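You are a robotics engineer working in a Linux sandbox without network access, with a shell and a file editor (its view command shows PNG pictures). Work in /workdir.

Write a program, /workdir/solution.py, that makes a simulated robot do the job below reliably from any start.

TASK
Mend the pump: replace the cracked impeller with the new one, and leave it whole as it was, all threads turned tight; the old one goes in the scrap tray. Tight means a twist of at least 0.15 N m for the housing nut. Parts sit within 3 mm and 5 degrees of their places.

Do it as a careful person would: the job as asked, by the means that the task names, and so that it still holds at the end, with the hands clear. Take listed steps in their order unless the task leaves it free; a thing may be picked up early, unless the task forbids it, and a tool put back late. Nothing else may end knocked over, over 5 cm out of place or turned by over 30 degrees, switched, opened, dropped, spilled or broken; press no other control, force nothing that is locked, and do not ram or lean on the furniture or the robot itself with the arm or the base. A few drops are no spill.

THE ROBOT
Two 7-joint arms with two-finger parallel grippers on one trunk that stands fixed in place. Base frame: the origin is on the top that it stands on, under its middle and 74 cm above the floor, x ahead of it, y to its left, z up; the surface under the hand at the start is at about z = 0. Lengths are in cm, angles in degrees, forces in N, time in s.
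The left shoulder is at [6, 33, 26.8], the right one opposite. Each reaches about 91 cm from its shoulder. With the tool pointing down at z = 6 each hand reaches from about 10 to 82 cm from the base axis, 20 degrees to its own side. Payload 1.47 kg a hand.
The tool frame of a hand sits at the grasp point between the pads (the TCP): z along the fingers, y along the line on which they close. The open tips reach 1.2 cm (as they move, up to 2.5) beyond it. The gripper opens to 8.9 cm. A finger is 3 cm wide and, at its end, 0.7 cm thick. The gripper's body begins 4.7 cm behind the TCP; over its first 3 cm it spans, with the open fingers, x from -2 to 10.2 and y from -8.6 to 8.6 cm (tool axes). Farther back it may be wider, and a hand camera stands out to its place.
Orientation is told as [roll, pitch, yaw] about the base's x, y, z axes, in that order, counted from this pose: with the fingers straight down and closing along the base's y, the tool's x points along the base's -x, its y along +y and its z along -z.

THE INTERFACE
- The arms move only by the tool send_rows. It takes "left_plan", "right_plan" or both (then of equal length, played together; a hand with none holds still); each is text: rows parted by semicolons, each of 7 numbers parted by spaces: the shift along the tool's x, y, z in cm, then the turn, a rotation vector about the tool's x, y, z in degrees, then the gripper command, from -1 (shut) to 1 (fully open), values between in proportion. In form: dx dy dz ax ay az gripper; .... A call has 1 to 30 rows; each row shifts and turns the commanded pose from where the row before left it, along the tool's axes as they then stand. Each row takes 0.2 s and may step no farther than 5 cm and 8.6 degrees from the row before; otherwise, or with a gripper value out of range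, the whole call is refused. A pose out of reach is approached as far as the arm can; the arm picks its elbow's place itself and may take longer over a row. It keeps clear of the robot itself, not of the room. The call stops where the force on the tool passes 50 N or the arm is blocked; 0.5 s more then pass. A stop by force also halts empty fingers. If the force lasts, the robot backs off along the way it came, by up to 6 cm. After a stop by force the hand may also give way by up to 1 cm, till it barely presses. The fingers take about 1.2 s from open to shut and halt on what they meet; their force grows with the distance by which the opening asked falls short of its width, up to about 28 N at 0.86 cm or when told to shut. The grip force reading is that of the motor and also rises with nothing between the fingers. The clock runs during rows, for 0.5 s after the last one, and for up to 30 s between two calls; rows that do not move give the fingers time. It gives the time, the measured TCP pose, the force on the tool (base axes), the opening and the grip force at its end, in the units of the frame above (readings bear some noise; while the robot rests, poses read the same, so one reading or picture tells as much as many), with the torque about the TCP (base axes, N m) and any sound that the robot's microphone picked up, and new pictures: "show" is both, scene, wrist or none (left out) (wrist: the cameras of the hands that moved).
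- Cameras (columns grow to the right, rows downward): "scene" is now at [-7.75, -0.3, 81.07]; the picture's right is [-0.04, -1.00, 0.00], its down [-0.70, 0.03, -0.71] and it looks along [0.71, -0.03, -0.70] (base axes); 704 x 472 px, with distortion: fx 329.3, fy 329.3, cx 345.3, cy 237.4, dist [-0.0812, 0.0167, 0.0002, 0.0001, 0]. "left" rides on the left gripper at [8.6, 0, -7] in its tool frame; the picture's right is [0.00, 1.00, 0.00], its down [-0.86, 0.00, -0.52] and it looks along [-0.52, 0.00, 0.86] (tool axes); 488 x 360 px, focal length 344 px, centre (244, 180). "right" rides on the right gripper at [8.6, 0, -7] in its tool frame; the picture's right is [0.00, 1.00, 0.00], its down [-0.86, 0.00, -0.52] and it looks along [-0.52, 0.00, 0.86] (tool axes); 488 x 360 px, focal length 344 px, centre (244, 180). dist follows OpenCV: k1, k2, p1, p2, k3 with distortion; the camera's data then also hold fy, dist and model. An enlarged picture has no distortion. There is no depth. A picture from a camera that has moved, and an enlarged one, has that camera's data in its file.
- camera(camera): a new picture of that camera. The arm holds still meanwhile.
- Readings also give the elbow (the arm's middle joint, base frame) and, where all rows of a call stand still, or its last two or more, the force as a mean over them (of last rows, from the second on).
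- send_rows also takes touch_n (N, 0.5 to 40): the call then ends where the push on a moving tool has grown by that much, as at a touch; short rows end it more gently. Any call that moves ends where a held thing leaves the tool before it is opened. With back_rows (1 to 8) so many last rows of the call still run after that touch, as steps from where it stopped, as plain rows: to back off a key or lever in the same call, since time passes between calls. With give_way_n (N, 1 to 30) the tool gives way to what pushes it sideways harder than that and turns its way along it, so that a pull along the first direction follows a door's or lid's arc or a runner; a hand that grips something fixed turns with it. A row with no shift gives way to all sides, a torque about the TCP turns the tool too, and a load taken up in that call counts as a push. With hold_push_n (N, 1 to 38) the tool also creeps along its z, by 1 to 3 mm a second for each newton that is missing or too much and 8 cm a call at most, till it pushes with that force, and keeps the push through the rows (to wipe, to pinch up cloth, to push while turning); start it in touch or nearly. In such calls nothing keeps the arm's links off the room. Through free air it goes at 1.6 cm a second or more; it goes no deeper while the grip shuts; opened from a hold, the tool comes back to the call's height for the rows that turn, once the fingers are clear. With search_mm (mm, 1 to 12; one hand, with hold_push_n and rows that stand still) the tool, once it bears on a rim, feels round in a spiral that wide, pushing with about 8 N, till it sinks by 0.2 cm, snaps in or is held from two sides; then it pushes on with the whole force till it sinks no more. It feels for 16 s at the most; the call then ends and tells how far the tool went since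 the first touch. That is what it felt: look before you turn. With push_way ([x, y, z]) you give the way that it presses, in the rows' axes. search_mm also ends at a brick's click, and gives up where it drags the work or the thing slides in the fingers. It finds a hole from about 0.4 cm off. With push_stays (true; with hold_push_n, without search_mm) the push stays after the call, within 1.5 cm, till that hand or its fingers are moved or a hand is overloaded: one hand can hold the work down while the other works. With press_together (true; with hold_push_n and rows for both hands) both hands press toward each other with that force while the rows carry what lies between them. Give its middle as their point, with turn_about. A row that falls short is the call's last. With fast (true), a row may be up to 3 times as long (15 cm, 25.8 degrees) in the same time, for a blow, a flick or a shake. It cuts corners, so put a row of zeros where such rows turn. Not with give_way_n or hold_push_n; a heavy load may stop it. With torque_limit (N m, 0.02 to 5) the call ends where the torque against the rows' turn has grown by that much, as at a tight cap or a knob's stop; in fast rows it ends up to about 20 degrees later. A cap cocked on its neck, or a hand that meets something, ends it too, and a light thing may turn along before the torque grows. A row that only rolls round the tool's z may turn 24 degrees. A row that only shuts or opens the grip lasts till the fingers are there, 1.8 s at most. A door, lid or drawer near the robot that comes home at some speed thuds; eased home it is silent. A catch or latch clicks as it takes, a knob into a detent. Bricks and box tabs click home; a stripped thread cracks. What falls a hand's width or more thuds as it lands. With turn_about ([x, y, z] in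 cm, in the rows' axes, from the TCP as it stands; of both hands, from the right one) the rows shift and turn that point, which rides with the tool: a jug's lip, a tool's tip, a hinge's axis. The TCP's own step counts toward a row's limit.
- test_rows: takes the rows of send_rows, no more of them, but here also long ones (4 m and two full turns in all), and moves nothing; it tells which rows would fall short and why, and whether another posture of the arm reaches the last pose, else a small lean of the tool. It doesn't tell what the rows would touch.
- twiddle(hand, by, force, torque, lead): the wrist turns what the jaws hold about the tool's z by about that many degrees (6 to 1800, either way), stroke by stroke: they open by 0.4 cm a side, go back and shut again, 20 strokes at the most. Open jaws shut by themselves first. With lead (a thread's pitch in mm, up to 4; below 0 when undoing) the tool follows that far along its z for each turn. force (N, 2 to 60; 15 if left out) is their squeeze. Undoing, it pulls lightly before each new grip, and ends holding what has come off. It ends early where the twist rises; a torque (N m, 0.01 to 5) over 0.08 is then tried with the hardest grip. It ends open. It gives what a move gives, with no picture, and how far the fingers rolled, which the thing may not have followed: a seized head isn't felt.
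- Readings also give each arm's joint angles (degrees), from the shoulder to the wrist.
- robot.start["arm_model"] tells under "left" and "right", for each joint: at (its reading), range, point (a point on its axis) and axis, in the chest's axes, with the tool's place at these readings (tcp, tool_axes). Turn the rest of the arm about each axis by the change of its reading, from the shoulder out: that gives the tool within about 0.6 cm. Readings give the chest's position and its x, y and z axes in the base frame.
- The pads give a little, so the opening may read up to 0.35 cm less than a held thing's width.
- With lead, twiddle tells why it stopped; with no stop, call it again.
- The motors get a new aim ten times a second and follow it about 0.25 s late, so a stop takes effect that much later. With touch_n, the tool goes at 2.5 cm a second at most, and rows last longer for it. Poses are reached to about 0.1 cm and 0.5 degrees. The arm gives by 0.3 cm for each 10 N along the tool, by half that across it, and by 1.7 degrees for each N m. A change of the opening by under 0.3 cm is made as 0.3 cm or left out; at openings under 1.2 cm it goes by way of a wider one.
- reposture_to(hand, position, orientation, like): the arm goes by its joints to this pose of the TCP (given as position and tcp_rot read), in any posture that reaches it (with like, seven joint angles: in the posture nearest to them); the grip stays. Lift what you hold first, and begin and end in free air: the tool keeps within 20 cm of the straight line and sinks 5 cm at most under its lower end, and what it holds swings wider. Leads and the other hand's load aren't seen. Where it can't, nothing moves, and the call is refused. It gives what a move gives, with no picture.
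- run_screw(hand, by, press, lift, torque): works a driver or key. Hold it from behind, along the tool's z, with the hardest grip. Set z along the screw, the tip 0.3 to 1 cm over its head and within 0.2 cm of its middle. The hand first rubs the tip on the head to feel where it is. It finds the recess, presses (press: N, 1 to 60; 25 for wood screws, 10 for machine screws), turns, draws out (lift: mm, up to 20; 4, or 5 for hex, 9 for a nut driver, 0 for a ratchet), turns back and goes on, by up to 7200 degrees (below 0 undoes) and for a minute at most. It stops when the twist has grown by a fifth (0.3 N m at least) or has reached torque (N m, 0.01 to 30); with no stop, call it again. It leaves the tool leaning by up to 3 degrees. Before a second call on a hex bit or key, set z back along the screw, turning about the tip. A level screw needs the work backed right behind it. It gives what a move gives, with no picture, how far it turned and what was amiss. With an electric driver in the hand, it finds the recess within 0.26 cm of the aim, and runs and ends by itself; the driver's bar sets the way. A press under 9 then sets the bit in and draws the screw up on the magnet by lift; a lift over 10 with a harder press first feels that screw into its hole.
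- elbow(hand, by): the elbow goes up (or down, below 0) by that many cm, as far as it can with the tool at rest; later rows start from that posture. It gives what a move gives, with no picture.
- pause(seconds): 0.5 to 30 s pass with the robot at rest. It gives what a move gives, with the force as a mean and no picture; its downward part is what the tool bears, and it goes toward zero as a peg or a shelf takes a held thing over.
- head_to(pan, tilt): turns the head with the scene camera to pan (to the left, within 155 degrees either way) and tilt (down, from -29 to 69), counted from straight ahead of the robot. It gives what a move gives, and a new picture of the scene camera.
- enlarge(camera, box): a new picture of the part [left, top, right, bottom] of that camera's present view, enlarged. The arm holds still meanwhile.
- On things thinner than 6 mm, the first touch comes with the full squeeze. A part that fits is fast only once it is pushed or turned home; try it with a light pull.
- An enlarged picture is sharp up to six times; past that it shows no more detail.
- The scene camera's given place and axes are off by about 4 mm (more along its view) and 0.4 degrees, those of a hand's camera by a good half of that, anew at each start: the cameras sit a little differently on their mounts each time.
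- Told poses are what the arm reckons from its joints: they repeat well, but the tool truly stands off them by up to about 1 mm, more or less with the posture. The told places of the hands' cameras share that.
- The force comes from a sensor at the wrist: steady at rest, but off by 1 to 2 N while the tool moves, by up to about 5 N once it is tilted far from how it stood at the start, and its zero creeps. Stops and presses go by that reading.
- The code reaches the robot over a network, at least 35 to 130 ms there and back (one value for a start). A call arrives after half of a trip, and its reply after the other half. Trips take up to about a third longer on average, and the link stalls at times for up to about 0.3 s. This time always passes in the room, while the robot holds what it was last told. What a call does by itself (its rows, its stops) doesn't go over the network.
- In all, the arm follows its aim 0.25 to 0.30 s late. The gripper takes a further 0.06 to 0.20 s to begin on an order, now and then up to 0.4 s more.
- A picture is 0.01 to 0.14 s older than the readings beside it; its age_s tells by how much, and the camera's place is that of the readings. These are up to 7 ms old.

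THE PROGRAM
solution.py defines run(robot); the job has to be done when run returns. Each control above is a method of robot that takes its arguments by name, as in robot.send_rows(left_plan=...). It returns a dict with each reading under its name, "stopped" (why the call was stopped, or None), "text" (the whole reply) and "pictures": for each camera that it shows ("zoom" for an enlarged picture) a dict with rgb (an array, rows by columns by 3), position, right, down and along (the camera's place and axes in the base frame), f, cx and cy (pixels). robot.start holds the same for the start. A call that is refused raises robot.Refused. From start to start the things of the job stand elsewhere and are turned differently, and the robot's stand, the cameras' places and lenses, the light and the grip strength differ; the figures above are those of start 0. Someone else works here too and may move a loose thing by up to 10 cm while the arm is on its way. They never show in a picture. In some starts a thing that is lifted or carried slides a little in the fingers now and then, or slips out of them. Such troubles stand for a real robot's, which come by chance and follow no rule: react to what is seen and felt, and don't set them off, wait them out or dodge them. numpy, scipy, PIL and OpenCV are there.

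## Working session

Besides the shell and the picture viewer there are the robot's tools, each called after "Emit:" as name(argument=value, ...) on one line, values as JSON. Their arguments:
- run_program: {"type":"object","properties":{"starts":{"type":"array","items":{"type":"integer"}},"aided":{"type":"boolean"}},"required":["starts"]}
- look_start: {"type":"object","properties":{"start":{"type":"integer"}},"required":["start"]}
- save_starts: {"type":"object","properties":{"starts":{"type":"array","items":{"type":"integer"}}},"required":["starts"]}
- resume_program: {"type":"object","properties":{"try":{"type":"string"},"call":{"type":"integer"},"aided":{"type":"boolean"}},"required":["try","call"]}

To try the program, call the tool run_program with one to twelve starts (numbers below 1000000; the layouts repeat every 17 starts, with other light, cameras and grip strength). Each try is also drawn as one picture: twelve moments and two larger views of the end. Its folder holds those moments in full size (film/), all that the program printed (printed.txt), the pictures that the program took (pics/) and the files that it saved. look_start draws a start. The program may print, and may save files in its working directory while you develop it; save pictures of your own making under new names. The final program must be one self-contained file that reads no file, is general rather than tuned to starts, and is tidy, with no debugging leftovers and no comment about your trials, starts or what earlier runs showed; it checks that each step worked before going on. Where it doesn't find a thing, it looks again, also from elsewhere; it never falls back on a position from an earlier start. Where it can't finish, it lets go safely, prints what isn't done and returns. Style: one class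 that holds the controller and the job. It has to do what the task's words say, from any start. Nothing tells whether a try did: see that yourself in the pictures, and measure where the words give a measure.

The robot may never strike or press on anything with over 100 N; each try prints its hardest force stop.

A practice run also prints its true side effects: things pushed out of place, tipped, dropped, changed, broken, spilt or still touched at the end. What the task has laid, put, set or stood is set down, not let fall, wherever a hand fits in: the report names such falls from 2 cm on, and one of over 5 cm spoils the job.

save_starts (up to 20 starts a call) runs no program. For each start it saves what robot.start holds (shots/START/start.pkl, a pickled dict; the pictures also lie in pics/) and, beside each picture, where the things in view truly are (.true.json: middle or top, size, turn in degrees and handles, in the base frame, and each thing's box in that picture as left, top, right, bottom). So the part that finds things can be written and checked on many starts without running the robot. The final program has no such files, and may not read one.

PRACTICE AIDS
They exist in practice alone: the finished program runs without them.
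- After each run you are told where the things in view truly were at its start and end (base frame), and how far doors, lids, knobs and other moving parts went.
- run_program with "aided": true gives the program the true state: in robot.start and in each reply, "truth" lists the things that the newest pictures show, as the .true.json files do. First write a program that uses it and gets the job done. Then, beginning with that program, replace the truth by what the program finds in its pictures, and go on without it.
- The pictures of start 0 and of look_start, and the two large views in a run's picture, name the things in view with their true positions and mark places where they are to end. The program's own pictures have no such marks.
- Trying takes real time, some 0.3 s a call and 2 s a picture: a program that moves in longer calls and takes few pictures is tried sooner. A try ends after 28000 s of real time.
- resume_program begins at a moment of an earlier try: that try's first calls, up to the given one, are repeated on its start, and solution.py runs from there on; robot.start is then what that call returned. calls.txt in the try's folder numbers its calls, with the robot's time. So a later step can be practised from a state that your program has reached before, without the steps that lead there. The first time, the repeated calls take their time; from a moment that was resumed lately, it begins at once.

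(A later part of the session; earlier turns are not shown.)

View /tmp/all.png

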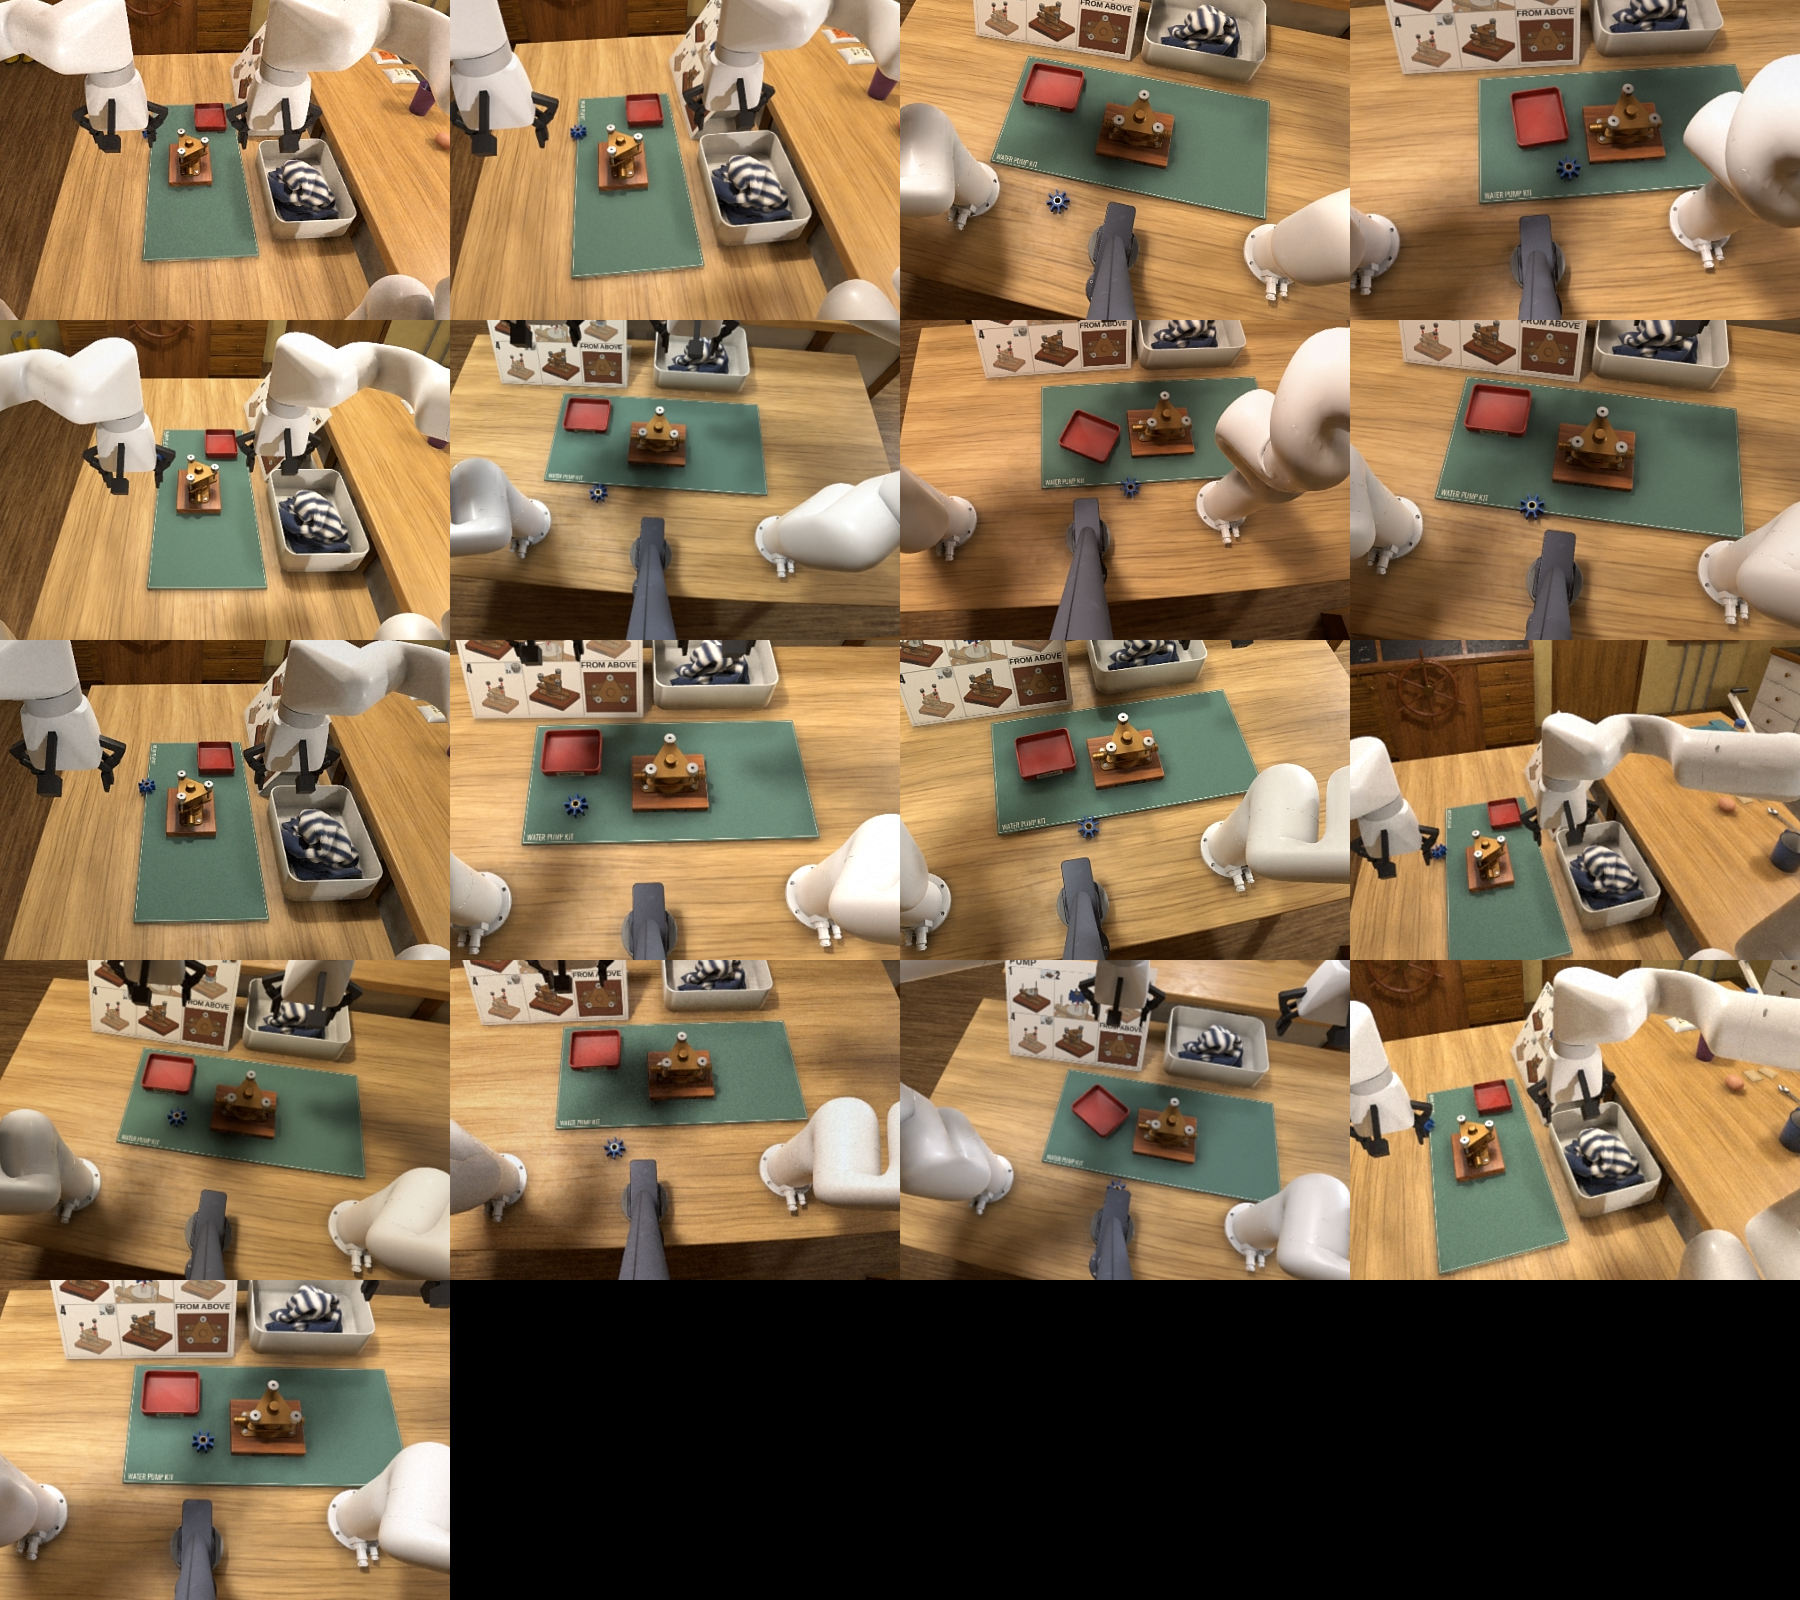

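```bash
cd /workdir; mkdir -p dev; cat > dev/common.py <<'EOF'
import numpy as np, cv2, time
from scipy.spatial.transform import Rotation as Rot
R0 = np.diag([-1., 1., -1.])
def rot_of(rpy): return Rot.from_euler('xyz', rpy, degrees=True).as_matrix() @ R0
def rpy_of(R): return Rot.from_matrix(R @ R0.T).as_euler('xyz', degrees=True)
class B:
    def __init__(s, robot):
        s.r = robot; s.last = robot.start; s.g = {'left': 1., 'right': 1.}
    def pose(s, h): return np.array(s.last[h+'_position'], float), rot_of(s.last[h+'_tcp_rot'])
    def rows(s, h, p, R, step=4.5, turn=8, g=None):
        p0, Ra = s.pose(h)
        if g is not None: s.g[h] = g
        rv = Rot.from_matrix(Ra.T @ R).as_rotvec()
        n = int(max(1, np.ceil(np.linalg.norm(p-p0)/step), np.ceil(np.degrees(np.linalg.norm(rv))/turn)))
        out = []; Rc = Ra
        for i in range(n):
            d = Rc.T @ ((p-p0)/n)
            out.append(' '.join('%.4f' % v for v in [*d, *np.degrees(rv/n), s.g[h]]))
            Rc = Rc @ Rot.from_rotvec(rv/n).as_matrix()
        return out
    def go(s, h, p, R, step=4.5, turn=8, g=None, **k):
        rows = s.rows(h, np.array(p, float), R, step, turn, g)
        for i in range(0, len(rows), 30):
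            s.last = s.r.send_rows(**{h+'_plan': ';'.join(rows[i:i+30])}, **k)
            if s.last['stopped']: print('STOP', s.last['stopped']); break
        print('go', h, np.round(p, 2), '->', s.last[h+'_position'], s.last[h+'_tcp_rot'], s.last[h+'_joint angles'], s.last[h+'_wrist_force'])
        return s.last
    def grip(s, h, g):
        s.g[h] = g
        s.last = s.r.send_rows(**{h+'_plan': '0 0 0 0 0 0 %f' % g})
        print('grip', s.last[h+'_width'], s.last[h+'_gripper_force'])
        return s.last
def proj(c, P):
    d = np.array(P, float) - c['position']
    z = d @ c['along']
    return np.array([c['cx'] + c['f']*(d @ c['right'])/z, c['cy'] + c['f']*(d @ c['down'])/z])
def look_pose(target, dist, yaw, elev):
    """tool pose whose camera looks at target; elev 90 = straight down"""
    tilt = np.degrees(np.arctan2(0.5165, 0.8563))
    R = Rot.from_euler('z', yaw, degrees=True).as_matrix() @ Rot.from_euler('y', (elev-90)+tilt, degrees=True).as_matrix() @ R0
    along = R @ np.array([-0.5165, 0, 0.8563])
    cam = np.array(target, float) - dist*along
    return cam - R @ np.array([8.6, 0, -7.]), R
EOF
cat > dev/e1.py <<'EOF'
def run(robot):
    b = B(robot)
    print(robot.start['truth'])
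    b.go('left', [30, 35, 35], rot_of([0,0,0]))
    b.go('right', [30, -30, 35], rot_of([0,0,0]))
    r = robot.head_to(pan=15, tilt=45)
    print(r['text'])
    c = r['pictures']['scene']
    u = proj(c, [60, 21, 13])
    r = robot.enlarge(camera='scene', box=[int(u[0]-90), int(u[1]-60), int(u[0]+90), int(u[1]+60)])
    print(r['text']); print({k:(v if k!='rgb' else v.shape) for k,v in r['pictures']['zoom'].items()})
    p, R = look_pose([58, 21, 14], 42, 0, 25)
    b.go('left', p, R)
    robot.camera(camera='left')
    for box in ([0,0,244,180],[244,0,488,180],[0,150,244,330],[244,150,488,330]):
        robot.enlarge(camera='left', box=box)
    b.go('left', [30, 35, 35], rot_of([0,0,0]))
    for yaw, el, d in [(0, 90, 24), (0, 59, 24), (60, 45, 26), (90, 25, 26)]:
        p, R = look_pose([31, -5, 8], d, yaw, el)
        b.go('right', p + [0,0,8], R)
        b.go('right', p, R)
        robot.camera(camera='right')
        robot.enlarge(camera='right', box=[122, 90, 366, 270])
        b.go('right', p + [0,0,8], R)
EOF
cat dev/common.py dev/e1.py > solution.py
```

```text
(no output)
```

Emit:
run_program(starts=[9], aided=true)

```text
start 9: the program ran to its end; ended at 29 s after 31 calls; force stops 0; side effects: none; picture: runs/003_start9/film.png
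truly, at the start (base frame, cm): impeller middle [26.0, 14.8, 2.0], turned 132.0 degrees; pump housing middle [32.2, -5.0, 9.9], turned -90.0 degrees; housing nut middle [35.6, -5.0, 11.5], turned -90.0 degrees; housing nut middle [28.7, -1.0, 11.5], turned -90.0 degrees; housing nut middle [28.7, -9.0, 11.5], turned -90.0 degrees; scrap tray top [39.0, 16.5, 1.3], turned -90.0 degrees; water pump leaflet middle [60.0, 21.0, 13.3], turned -92.0 degrees; scrap tray middle [39.0, 16.5, 2.3], turned -90.0 degrees; water pump body middle [31.0, -5.0, 6.4], turned -90.0 degrees; water pump kit board middle [33.0, -5.0, 0.5], turned -90.0 degrees; striped t-shirt middle [61.8, -18.0, 3.9], its own corners (two of the hem, then the upper outer ends) [[69.9, -18.5, 0.6], [62.3, -20.3, 0.5], [60.2, -8.2, 0.5], [67.9, -25.3, 0.7]], the middle of its top edge [52.8, -12.7, 0.5], 17% lying open; white washing basket middle [62.7, -17.0, 4.5], turned -90.0 degrees
truly, at the end (base frame, cm): impeller middle [26.0, 14.8, 2.0], turned 132.0 degrees; pump housing middle [32.2, -5.0, 9.9], turned -90.0 degrees; housing nut middle [35.6, -5.0, 11.5], turned -90.0 degrees; housing nut middle [28.7, -1.0, 11.5], turned -90.0 degrees; housing nut middle [28.7, -9.0, 11.5], turned -90.0 degrees; scrap tray top [39.0, 16.5, 1.3], turned -90.0 degrees; water pump body middle [31.0, -5.0, 6.4], turned -90.0 degrees; water pump kit board middle [33.0, -5.0, 0.5], turned -90.0 degrees; striped t-shirt middle [61.8, -18.0, 3.9], its own corners (two of the hem, then the upper outer ends) [[69.9, -18.5, 0.6], [62.3, -20.3, 0.5], [60.2, -8.2, 0.5], [67.9, -25.3, 0.7]], the middle of its top edge [52.8, -12.7, 0.5], 17% lying open; scrap tray middle [39.0, 16.5, 2.3], turned -90.0 degrees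; white washing basket middle [62.7, -17.0, 4.5], turned -90.0 degrees; water pump leaflet middle [60.0, 21.0, 13.3], turned -92.0 degrees
th: 8.88
right_gripper_force: 0.0
right_joint angles: [44.5, -51.0, -20.9, 133.4, -16.2, 95.4, -150.6]
right_elbow: [-6.7, -48.12, 49.0]
chest position: [0.01, 0.0, 26.8]
chest axes: [[1.0, 0.0, 0.0], [0.0, 1.0, 0.0], [0.0, 0.0, 1.0]]
head pan, tilt: [14.9, 45.1]
3.89 times; it has an f, cx and cy of its own
{'position': array([-8.06,  2.11, 81.  ]), 'right': array([ 0.2572, -0.9664,  0.    ]), 'down': array([-0.6845, -0.1821, -0.7059]), 'along': array([ 0.6822,  0.1815, -0.7083]), 'f': 1547.4, 'cx': 364.9, 'cy': 269.7, 'age_s': 0.043, 'rgb': (474, 704, 3)}
go left [30.98 21.   30.74] -> [31.03, 21.01, 30.65] [0.3, -33.7, -0.3] [55.4, -68.2, -8.2, 160.0, -35.9, 68.6, -121.7] [-0.4, 0.1, -0.1]
go left [30 35 35] -> [29.94, 34.93, 34.97] [-0.6, -0.4, 0.0] [55.2, -60.7, -30.1, 132.5, -26.4, 102.4, -147.1] [0.2, 0.0, 0.1]
go right [34.75 -5.   29.56] -> [34.73, -5.19, 29.61] [0.2, 31.0, 0.2] [55.8, 5.8, -23.8, 99.6, 18.5, 101.6, -149.1] [0.7, 1.5, 1.2]
go right [34.75 -5.   21.56] -> [34.69, -4.94, 21.56] [0.1, 31.2, 0.1] [55.0, 8.8, -22.2, 109.2, 19.4, 90.0, -152.6] [0.9, 1.6, 1.3]
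go right [34.75 -5.   29.56] -> [34.7, -4.95, 29.54] [-0.4, 31.0, -0.6] [53.8, 6.1, -21.3, 99.3, 18.3, 101.6, -148.1] [0.7, 1.5, 0.9]
go right [27.23 -5.   29.56] -> [27.28, -5.06, 29.6] [0.3, -0.1, 0.3] [64.0, -25.6, -9.4, 130.0, -4.1, 74.9, -123.6] [-0.2, 0.3, 0.4]
go right [27.23 -5.   21.56] -> [27.14, -5.04, 21.52] [-0.2, 0.3, -0.2] [63.5, -22.4, -9.7, 140.8, -4.1, 61.7, -123.4] [-0.1, 0.0, 0.4]
go right [27.23 -5.   29.56] -> [27.26, -5.02, 29.57] [0.2, 0.0, 0.3] [63.3, -25.3, -8.7, 129.9, -3.8, 75.0, -124.0] [0.0, 0.2, 0.4]
go right [ 26.82 -12.24  29.66] -> [26.77, -12.17, 29.61] [0.1, -13.9, 59.8] [79.4, -56.0, -25.6, 147.8, -22.5, 71.9, -173.5] [0.1, -0.3, 0.4]
go right [ 26.82 -12.24  21.66] -> [26.84, -12.24, 21.72] [0.2, -13.8, 60.0] [86.8, -60.6, -38.5, 158.6, -36.9, 64.6, -165.7] [0.3, 0.1, 0.1]
go right [ 26.82 -12.24  29.66] -> [26.82, -12.2, 29.64] [-0.5, -13.7, 60.1] [92.9, -61.8, -32.5, 146.5, -32.5, 77.8, -164.0] [-0.1, -0.5, 0.8]
go right [ 31.   -17.52  25.98] -> [30.14, -16.31, 26.78] [1.3, -29.6, 82.9] [116.6, -115.7, -42.7, 150.5, -60.9, 105.1, -175.4] [0.7, -0.7, 1.6]
go right [ 31.   -17.52  17.98] -> [30.09, -16.27, 26.69] [1.2, -29.5, 82.8] [116.6, -115.6, -42.8, 150.7, -61.0, 105.0, -175.3] [0.8, -0.4, 1.3]
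go right [ 31.   -17.52  25.98] -> [30.08, -16.27, 26.69] [1.2, -29.5, 82.8] [116.6, -115.6, -42.8, 150.7, -61.0, 105.0, -175.3] [0.8, -0.3, 1.3]
```

```bash
cd /workdir; ls runs/003_start9 runs/003_start9/pics; cat runs/003_start9/calls.txt | cut -c1-200 | head -40; cat > dev/mont.py <<'EOF'
import sys
from PIL import Image, ImageDraw
# usage: mont.py out cols scale files...
out, cols, sc = sys.argv[1], int(sys.argv[2]), float(sys.argv[3])
fs = sys.argv[4:]
ims = [Image.open(f).convert('RGB') for f in fs]
ims = [m.resize((int(m.width*sc), int(m.height*sc)), Image.LANCZOS) for m in ims]
w = max(m.width for m in ims); h = max(m.height for m in ims)
W = Image.new('RGB', (w*cols, h*((len(ims)+cols-1)//cols)))
d = ImageDraw.Draw(W)
for i, m in enumerate(ims):
    W.paste(m, (w*(i % cols), h*(i//cols)))
    d.text((w*(i % cols)+3, h*(i//cols)+3), '/'.join(fs[i].split('/')[-3::2]), fill=(255, 255, 0))
W.save(out)
EOF
python3 dev/mont.py /tmp/a.png 3 1 $(ls runs/003_start9/pics/*zoom*.png)
```

```text
runs/003_start9:
calls.txt
film
film.png
pics
printed.txt
solution.py

runs/003_start9/pics:
000_left.json
000_left.png
000_right.json
000_right.png
000_scene.json
000_scene.png
004_scene.json
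004_scene.png
005_zoom.json
005_zoom.png
007_left.json
007_left.png
008_zoom.json
008_zoom.png
009_zoom.json
009_zoom.png
010_zoom.json
010_zoom.png
011_zoom.json
011_zoom.png
016_right.json
016_right.png
017_zoom.json
017_zoom.png
022_right.json
022_right.png
023_zoom.json
023_zoom.png
027_right.json
027_right.png
028_zoom.json
028_zoom.png
033_right.json
033_right.png
034_zoom.json
034_zoom.png
1 2.6 s send_rows
2 5.0 s send_rows
3 6.4 s head_to
4 6.5 s enlarge
5 8.2 s send_rows
6 8.4 s camera
7 8.5 s enlarge
8 8.7 s enlarge
9 8.8 s enlarge
10 9.0 s enlarge
11 10.6 s send_rows
12 13.3 s send_rows
13 15.1 s send_rows
14 15.2 s camera
15 15.4 s enlarge
16 16.4 s send_rows
17 17.9 s send_rows
18 19.0 s send_rows
19 19.1 s camera
20 19.3 s enlarge
21 20.4 s send_rows
22 22.7 s send_rows
23 23.8 s send_rows
24 23.9 s camera
25 24.0 s enlarge
26 25.1 s send_rows
27 26.8 s send_rows
28 27.6 s send_rows
29 27.8 s camera
30 27.9 s enlarge
31 28.8 s send_rows
```

View /tmp/a.png

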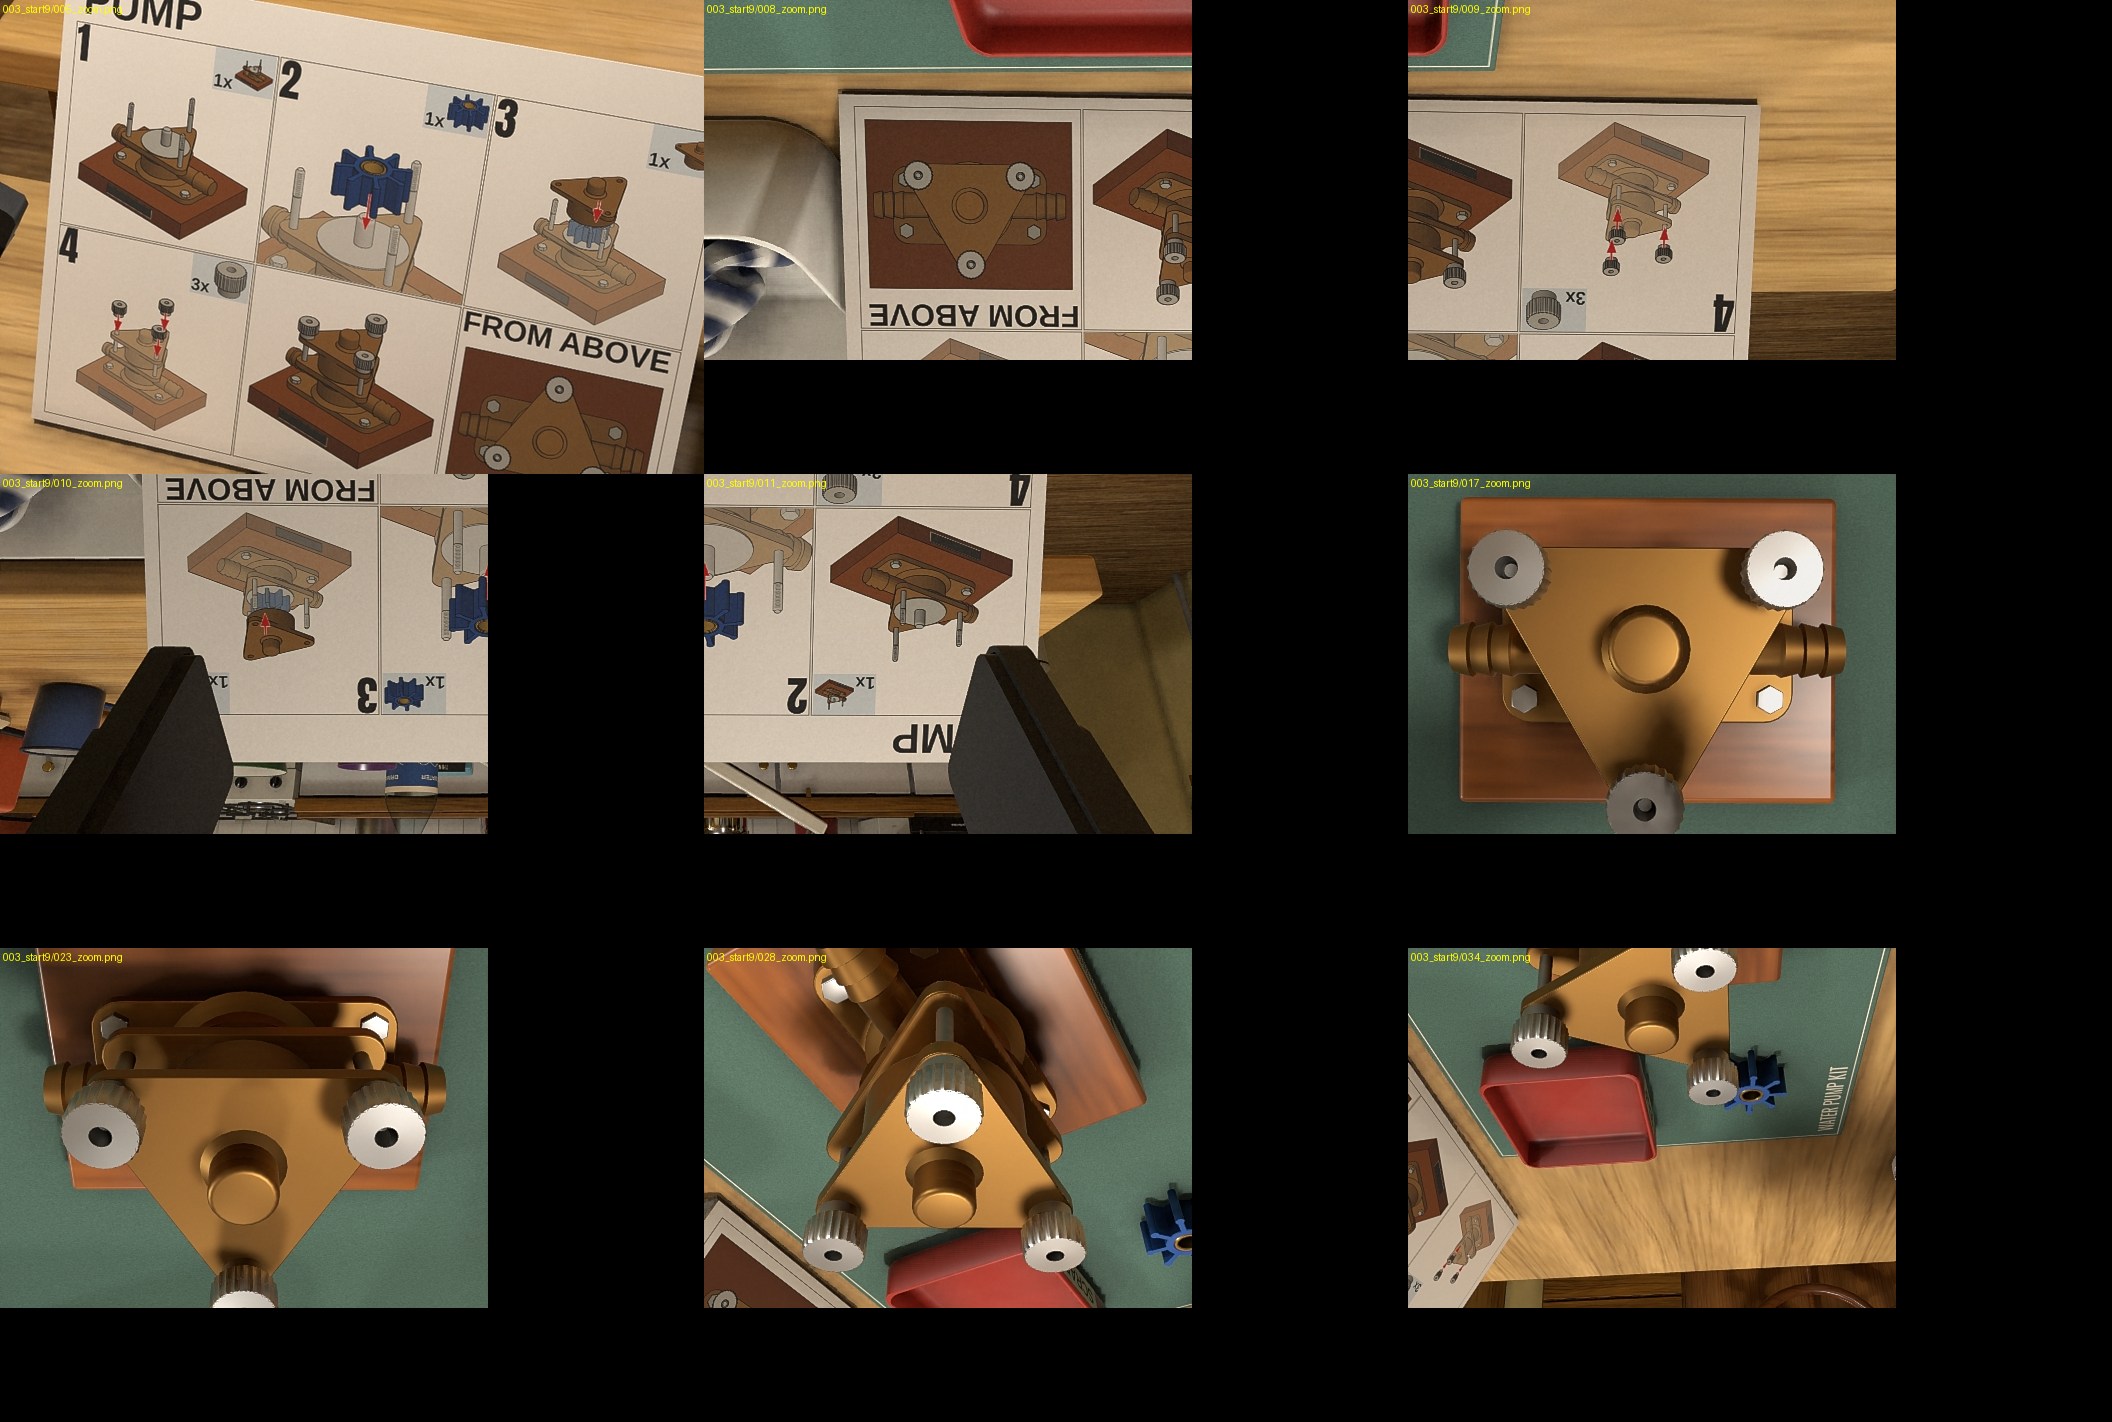

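```bash
cd /workdir; python3 -c "
from PIL import Image
m=Image.open('runs/003_start9/pics/005_zoom.png').crop((60,40,704,330)).resize((1932,870),Image.LANCZOS); m.save('/tmp/a.png')"; grep -n "go " runs/003_start9/printed.txt | head -3
```

```text
2:go left [30 35 35] -> [30.05, 34.94, 35.0] [0.0, 0.0, 0.0] [55.7, -60.2, -30.3, 132.1, -26.6, 102.9, -146.8] [0.1, -0.3, -0.1]
3:go right [ 30 -30  35] -> [30.06, -29.96, 35.03] [0.0, 0.0, -0.1] [44.4, -51.0, -21.0, 133.4, -16.2, 95.5, -150.7] [-0.1, 0.2, 0.0]
26:go left [30.98 21.   30.74] -> [31.03, 21.01, 30.65] [0.3, -33.7, -0.3] [55.4, -68.2, -8.2, 160.0, -35.9, 68.6, -121.7] [-0.4, 0.1, -0.1]
```

View /tmp/a.png

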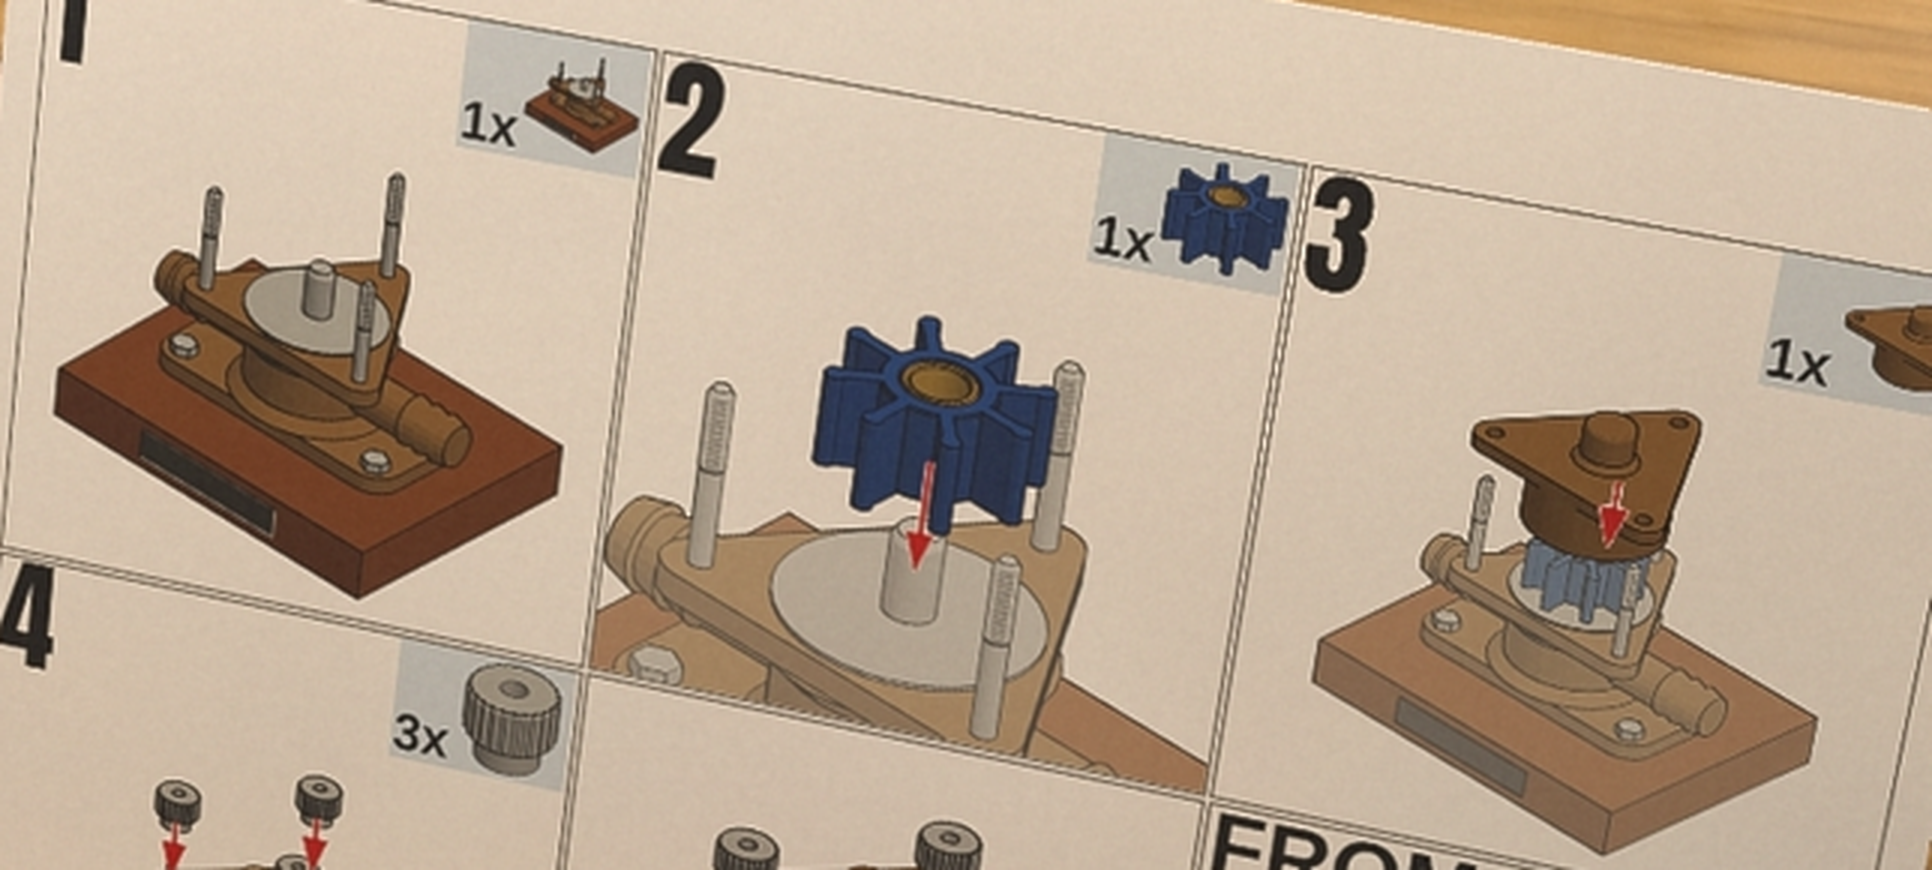

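```bash
cd /workdir; cat > dev/e2.py <<'EOF'
def run(robot):
    b = B(robot)
    h = 'right'
    b.go('left', [30, 35, 35], rot_of([0,0,0]))
    R = rot_of([0,0,0])
    b.go(h, [33, -24, 12], R)
    def raw(plan, **k):
        b.last = robot.send_rows(right_plan=plan, **k)
        print(plan[:50], '|', b.last['clock'], b.last['right_position'], b.last['right_tcp_rot'], b.last['right_wrist_force'], b.last['right_width'], b.last['right_gripper_force'], b.last['stopped'])
    raw('0 0 0 0 0 0 1')
    raw('0 0 0 0 0 0 1;0 0 0 0 0 0 1;0 0 0 0 0 0 1')
    b.last = robot.pause(seconds=2); print(b.last['right_position'], b.last['right_tcp_rot'])
    for i in range(4): raw('0.03 0 0 0 0 0 1')
    for i in range(4): raw('0 0.05 0 0 0 0 1')
    for i in range(3): raw('0 0 0 0.2 0 0 1')
    raw('4 0 0 0 0 0 1'); raw('0 0 0 0 0 0 1'); raw('-4 0 0 0 0 0 1'); raw('0 0 0 0 0 0 1')
    for g in [1, 0.5, 0.2, -0.2, -0.5, -1]:
        b.go(h, [33, -24, 4.5], R)
        b.grip(h, g)
        raw(';'.join(['0 0 0.15 0 0 0 %f' % g]*25), touch_n=3)
        raw('0 0 0 0 0 0 %f;0 0 0 0 0 0 %f' % (g, g), show='wrist')
    print(b.last['text'])
    b.go(h, [33, -24, 20], R, g=-0.15)
    b.go(h, [28.7, -9, 20], R)
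    b.go(h, [28.7, -9, 13.7], R, step=1, show='wrist')
    print(robot.test_rows(right_plan='-60 0 0 0 0 0 1')['text'])
    r = b.last = robot.twiddle(hand=h, by=-1800, lead=-1.0, torque=0.6, force=25)
    print(r['text']); print([k for k in r])
    print(robot.camera(camera='right')['truth'])
EOF
cat dev/common.py dev/e2.py > solution.py
```

```text
(no output)
```

Emit:
run_program(starts=[9], aided=true)

```text
start 9: the program ran to its end; ended at 139 s after 50 calls; force stops 0; side effects: none; picture: runs/004_start9/film.png
truly, at the start (base frame, cm): impeller middle [26.0, 14.8, 2.0], turned 132.0 degrees; pump housing middle [32.2, -5.0, 9.9], turned -90.0 degrees; housing nut middle [35.6, -5.0, 11.5], turned -90.0 degrees; housing nut middle [28.7, -1.0, 11.5], turned -90.0 degrees; housing nut middle [28.7, -9.0, 11.5], turned -90.0 degrees; scrap tray top [39.0, 16.5, 1.3], turned -90.0 degrees; water pump leaflet middle [60.0, 21.0, 13.3], turned -92.0 degrees; scrap tray middle [39.0, 16.5, 2.3], turned -90.0 degrees; water pump body middle [31.0, -5.0, 6.4], turned -90.0 degrees; water pump kit board middle [33.0, -5.0, 0.5], turned -90.0 degrees; striped t-shirt middle [61.8, -18.0, 3.9], its own corners (two of the hem, then the upper outer ends) [[69.9, -18.5, 0.6], [62.3, -20.3, 0.5], [60.2, -8.2, 0.5], [67.9, -25.3, 0.7]], the middle of its top edge [52.8, -12.7, 0.5], 17% lying open; white washing basket middle [62.7, -17.0, 4.5], turned -90.0 degrees
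truly, at the end (base frame, cm): impeller middle [26.0, 14.8, 2.0], turned 132.0 degrees; pump housing middle [32.1, -5.0, 9.9], turned -90.0 degrees; housing nut middle [35.6, -5.0, 11.5], turned -90.0 degrees; housing nut middle [28.7, -1.0, 11.5], turned -90.0 degrees; housing nut middle [28.7, -9.0, 11.8], turned 120.0 degrees; scrap tray top [39.0, 16.5, 1.3], turned -90.0 degrees; water pump body middle [31.0, -5.0, 6.4], turned -90.0 degrees; water pump kit board middle [33.0, -5.0, 0.5], turned -90.0 degrees; scrap tray middle [39.0, 16.5, 2.3], turned -90.0 degrees; striped t-shirt middle [61.8, -18.0, 3.9], its own corners (two of the hem, then the upper outer ends) [[69.9, -18.5, 0.6], [62.3, -20.3, 0.5], [60.2, -8.2, 0.5], [67.9, -25.3, 0.7]], the middle of its top edge [52.8, -12.7, 0.5], 17% lying open; white washing basket middle [62.7, -17.0, 4.5], turned -90.0 degrees; water pump leaflet middle [60.0, 21.0, 13.3], turned -92.0 degrees
right_gripper_force: 0.0
right_joint angles: [53.9, -19.6, -6.9, 152.0, -3.9, 48.0, -160.3]
right_elbow: [3.59, -37.3, 56.2]
chest position: [0.01, 0.0, 26.8]
chest axes: [[1.0, 0.0, 0.0], [0.0, 1.0, 0.0], [0.0, 0.0, 1.0]]
head pan, tilt: [-1.1, 61.8]
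fingers rolled: -930.0
strokes: 6
['stopped', 'text', 'clock', 'left_position', 'left_tcp_rot', 'left_wrist_force', 'left_mean force', 'left_wrist_torque', 'left_width', 'left_gripper_force', 'left_joint angles', 'left_elbow', 'right_position', 'right_tcp_rot', 'right_wrist_force', 'right_mean force', 'right_wrist_torque', 'right_width', 'right_gripper_force', 'right_joint angles', 'right_elbow', 'chest position', 'chest axes', 'head pan, tilt', 'fingers rolled', 'strokes', 'truth', 'pictures']
[{'name': 'impeller', 'centre': [26.0, 14.8, 2.0], 'size': [5.0, 5.0, 2.2], 'yaw': 132.0, 'tilt': 0, 'foot_top_z': [0.9, 3.1]}, {'name': 'pump housing', 'centre': [32.1, -5.0, 9.9], 'size': [9.8, 8.7, 4.8], 'yaw': -90.0, 'tilt': 0, 'foot_top_z': [7.5, 12.3]}, {'name': 'housing nut', 'centre': [35.6, -5.0, 11.5], 'size': [2.3, 2.3, 1.9], 'yaw': -90.0, 'tilt': 0, 'foot_top_z': [10.6, 12.5]}, {'name': 'housing nut', 'centre': [28.7, -1.0, 11.5], 'size': [2.3, 2.3, 1.9], 'yaw': -90.0, 'tilt': 0, 'foot_top_z': [10.6, 12.5]}, {'name': 'housing nut', 'centre': [28.7, -9.0, 11.8], 'size': [2.3, 2.3, 1.9], 'yaw': 120.0, 'tilt': 0, 'foot_top_z': [10.9, 12.8]}, {'name': 'scrap tray', 'top': [39.0, 16.5, 1.3], 'size': [12.4, 10.4], 'yaw': -90.0}, {'name': 'water pump body', 'centre': [31.0, -5.0, 6.4], 'size': [16.0, 13.0, 10.9], 'yaw': -90.0, 'tilt': 0, 'foot_top_z': [0.9, 11.8]}, {'name': 'water pump kit board', 'centre': [33.0, -5.0, 0.5], 'size': [62.0, 30.0, 0.9], 'yaw': -90.0, 'tilt': 0, 'foot_top_z': [0.0, 0.9]}, {'name': 'scrap tray', 'centre': [39.0, 16.5, 2.3], 'size': [13.0, 11.0, 2.8], 'yaw': -90.0, 'tilt': 0, 'foot_top_z': [0.9, 3.7]}, {'name': 'striped t-shirt', 'centre': [61.8, -18.0, 3.9], 'corners': [[52.5, -11.2, 1.4], [58.0, -26.5, 1.4], [72.7, -24.8, 0.8], [64.7, -8.0, 1.0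]], 'top_z': 13.1, 'own_corners': [[69.9, -18.5, 0.6], [62.3, -20.3, 0.5], [60.2, -8.2, 0.5], [67.9, -25.3, 0.7]], 'lies_open': 0.17, 'neck': [52.8, -12.7, 0.5]}, {'name': 'white washing basket', 'centre': [62.7, -17.0, 4.5], 'size': [29.0, 21.5, 9.0], 'yaw': -90.0, 'tilt': 0, 'foot_top_z': [0.0, 9.0]}, {'name': 'water pump leaflet', 'centre': [60.0, 21.0, 13.3], 'size': [42.0, 19.3, 26.5], 'yaw': -92.0, 'tilt': 0, 'foot_top_z': [0.0, 26.5]}]
```

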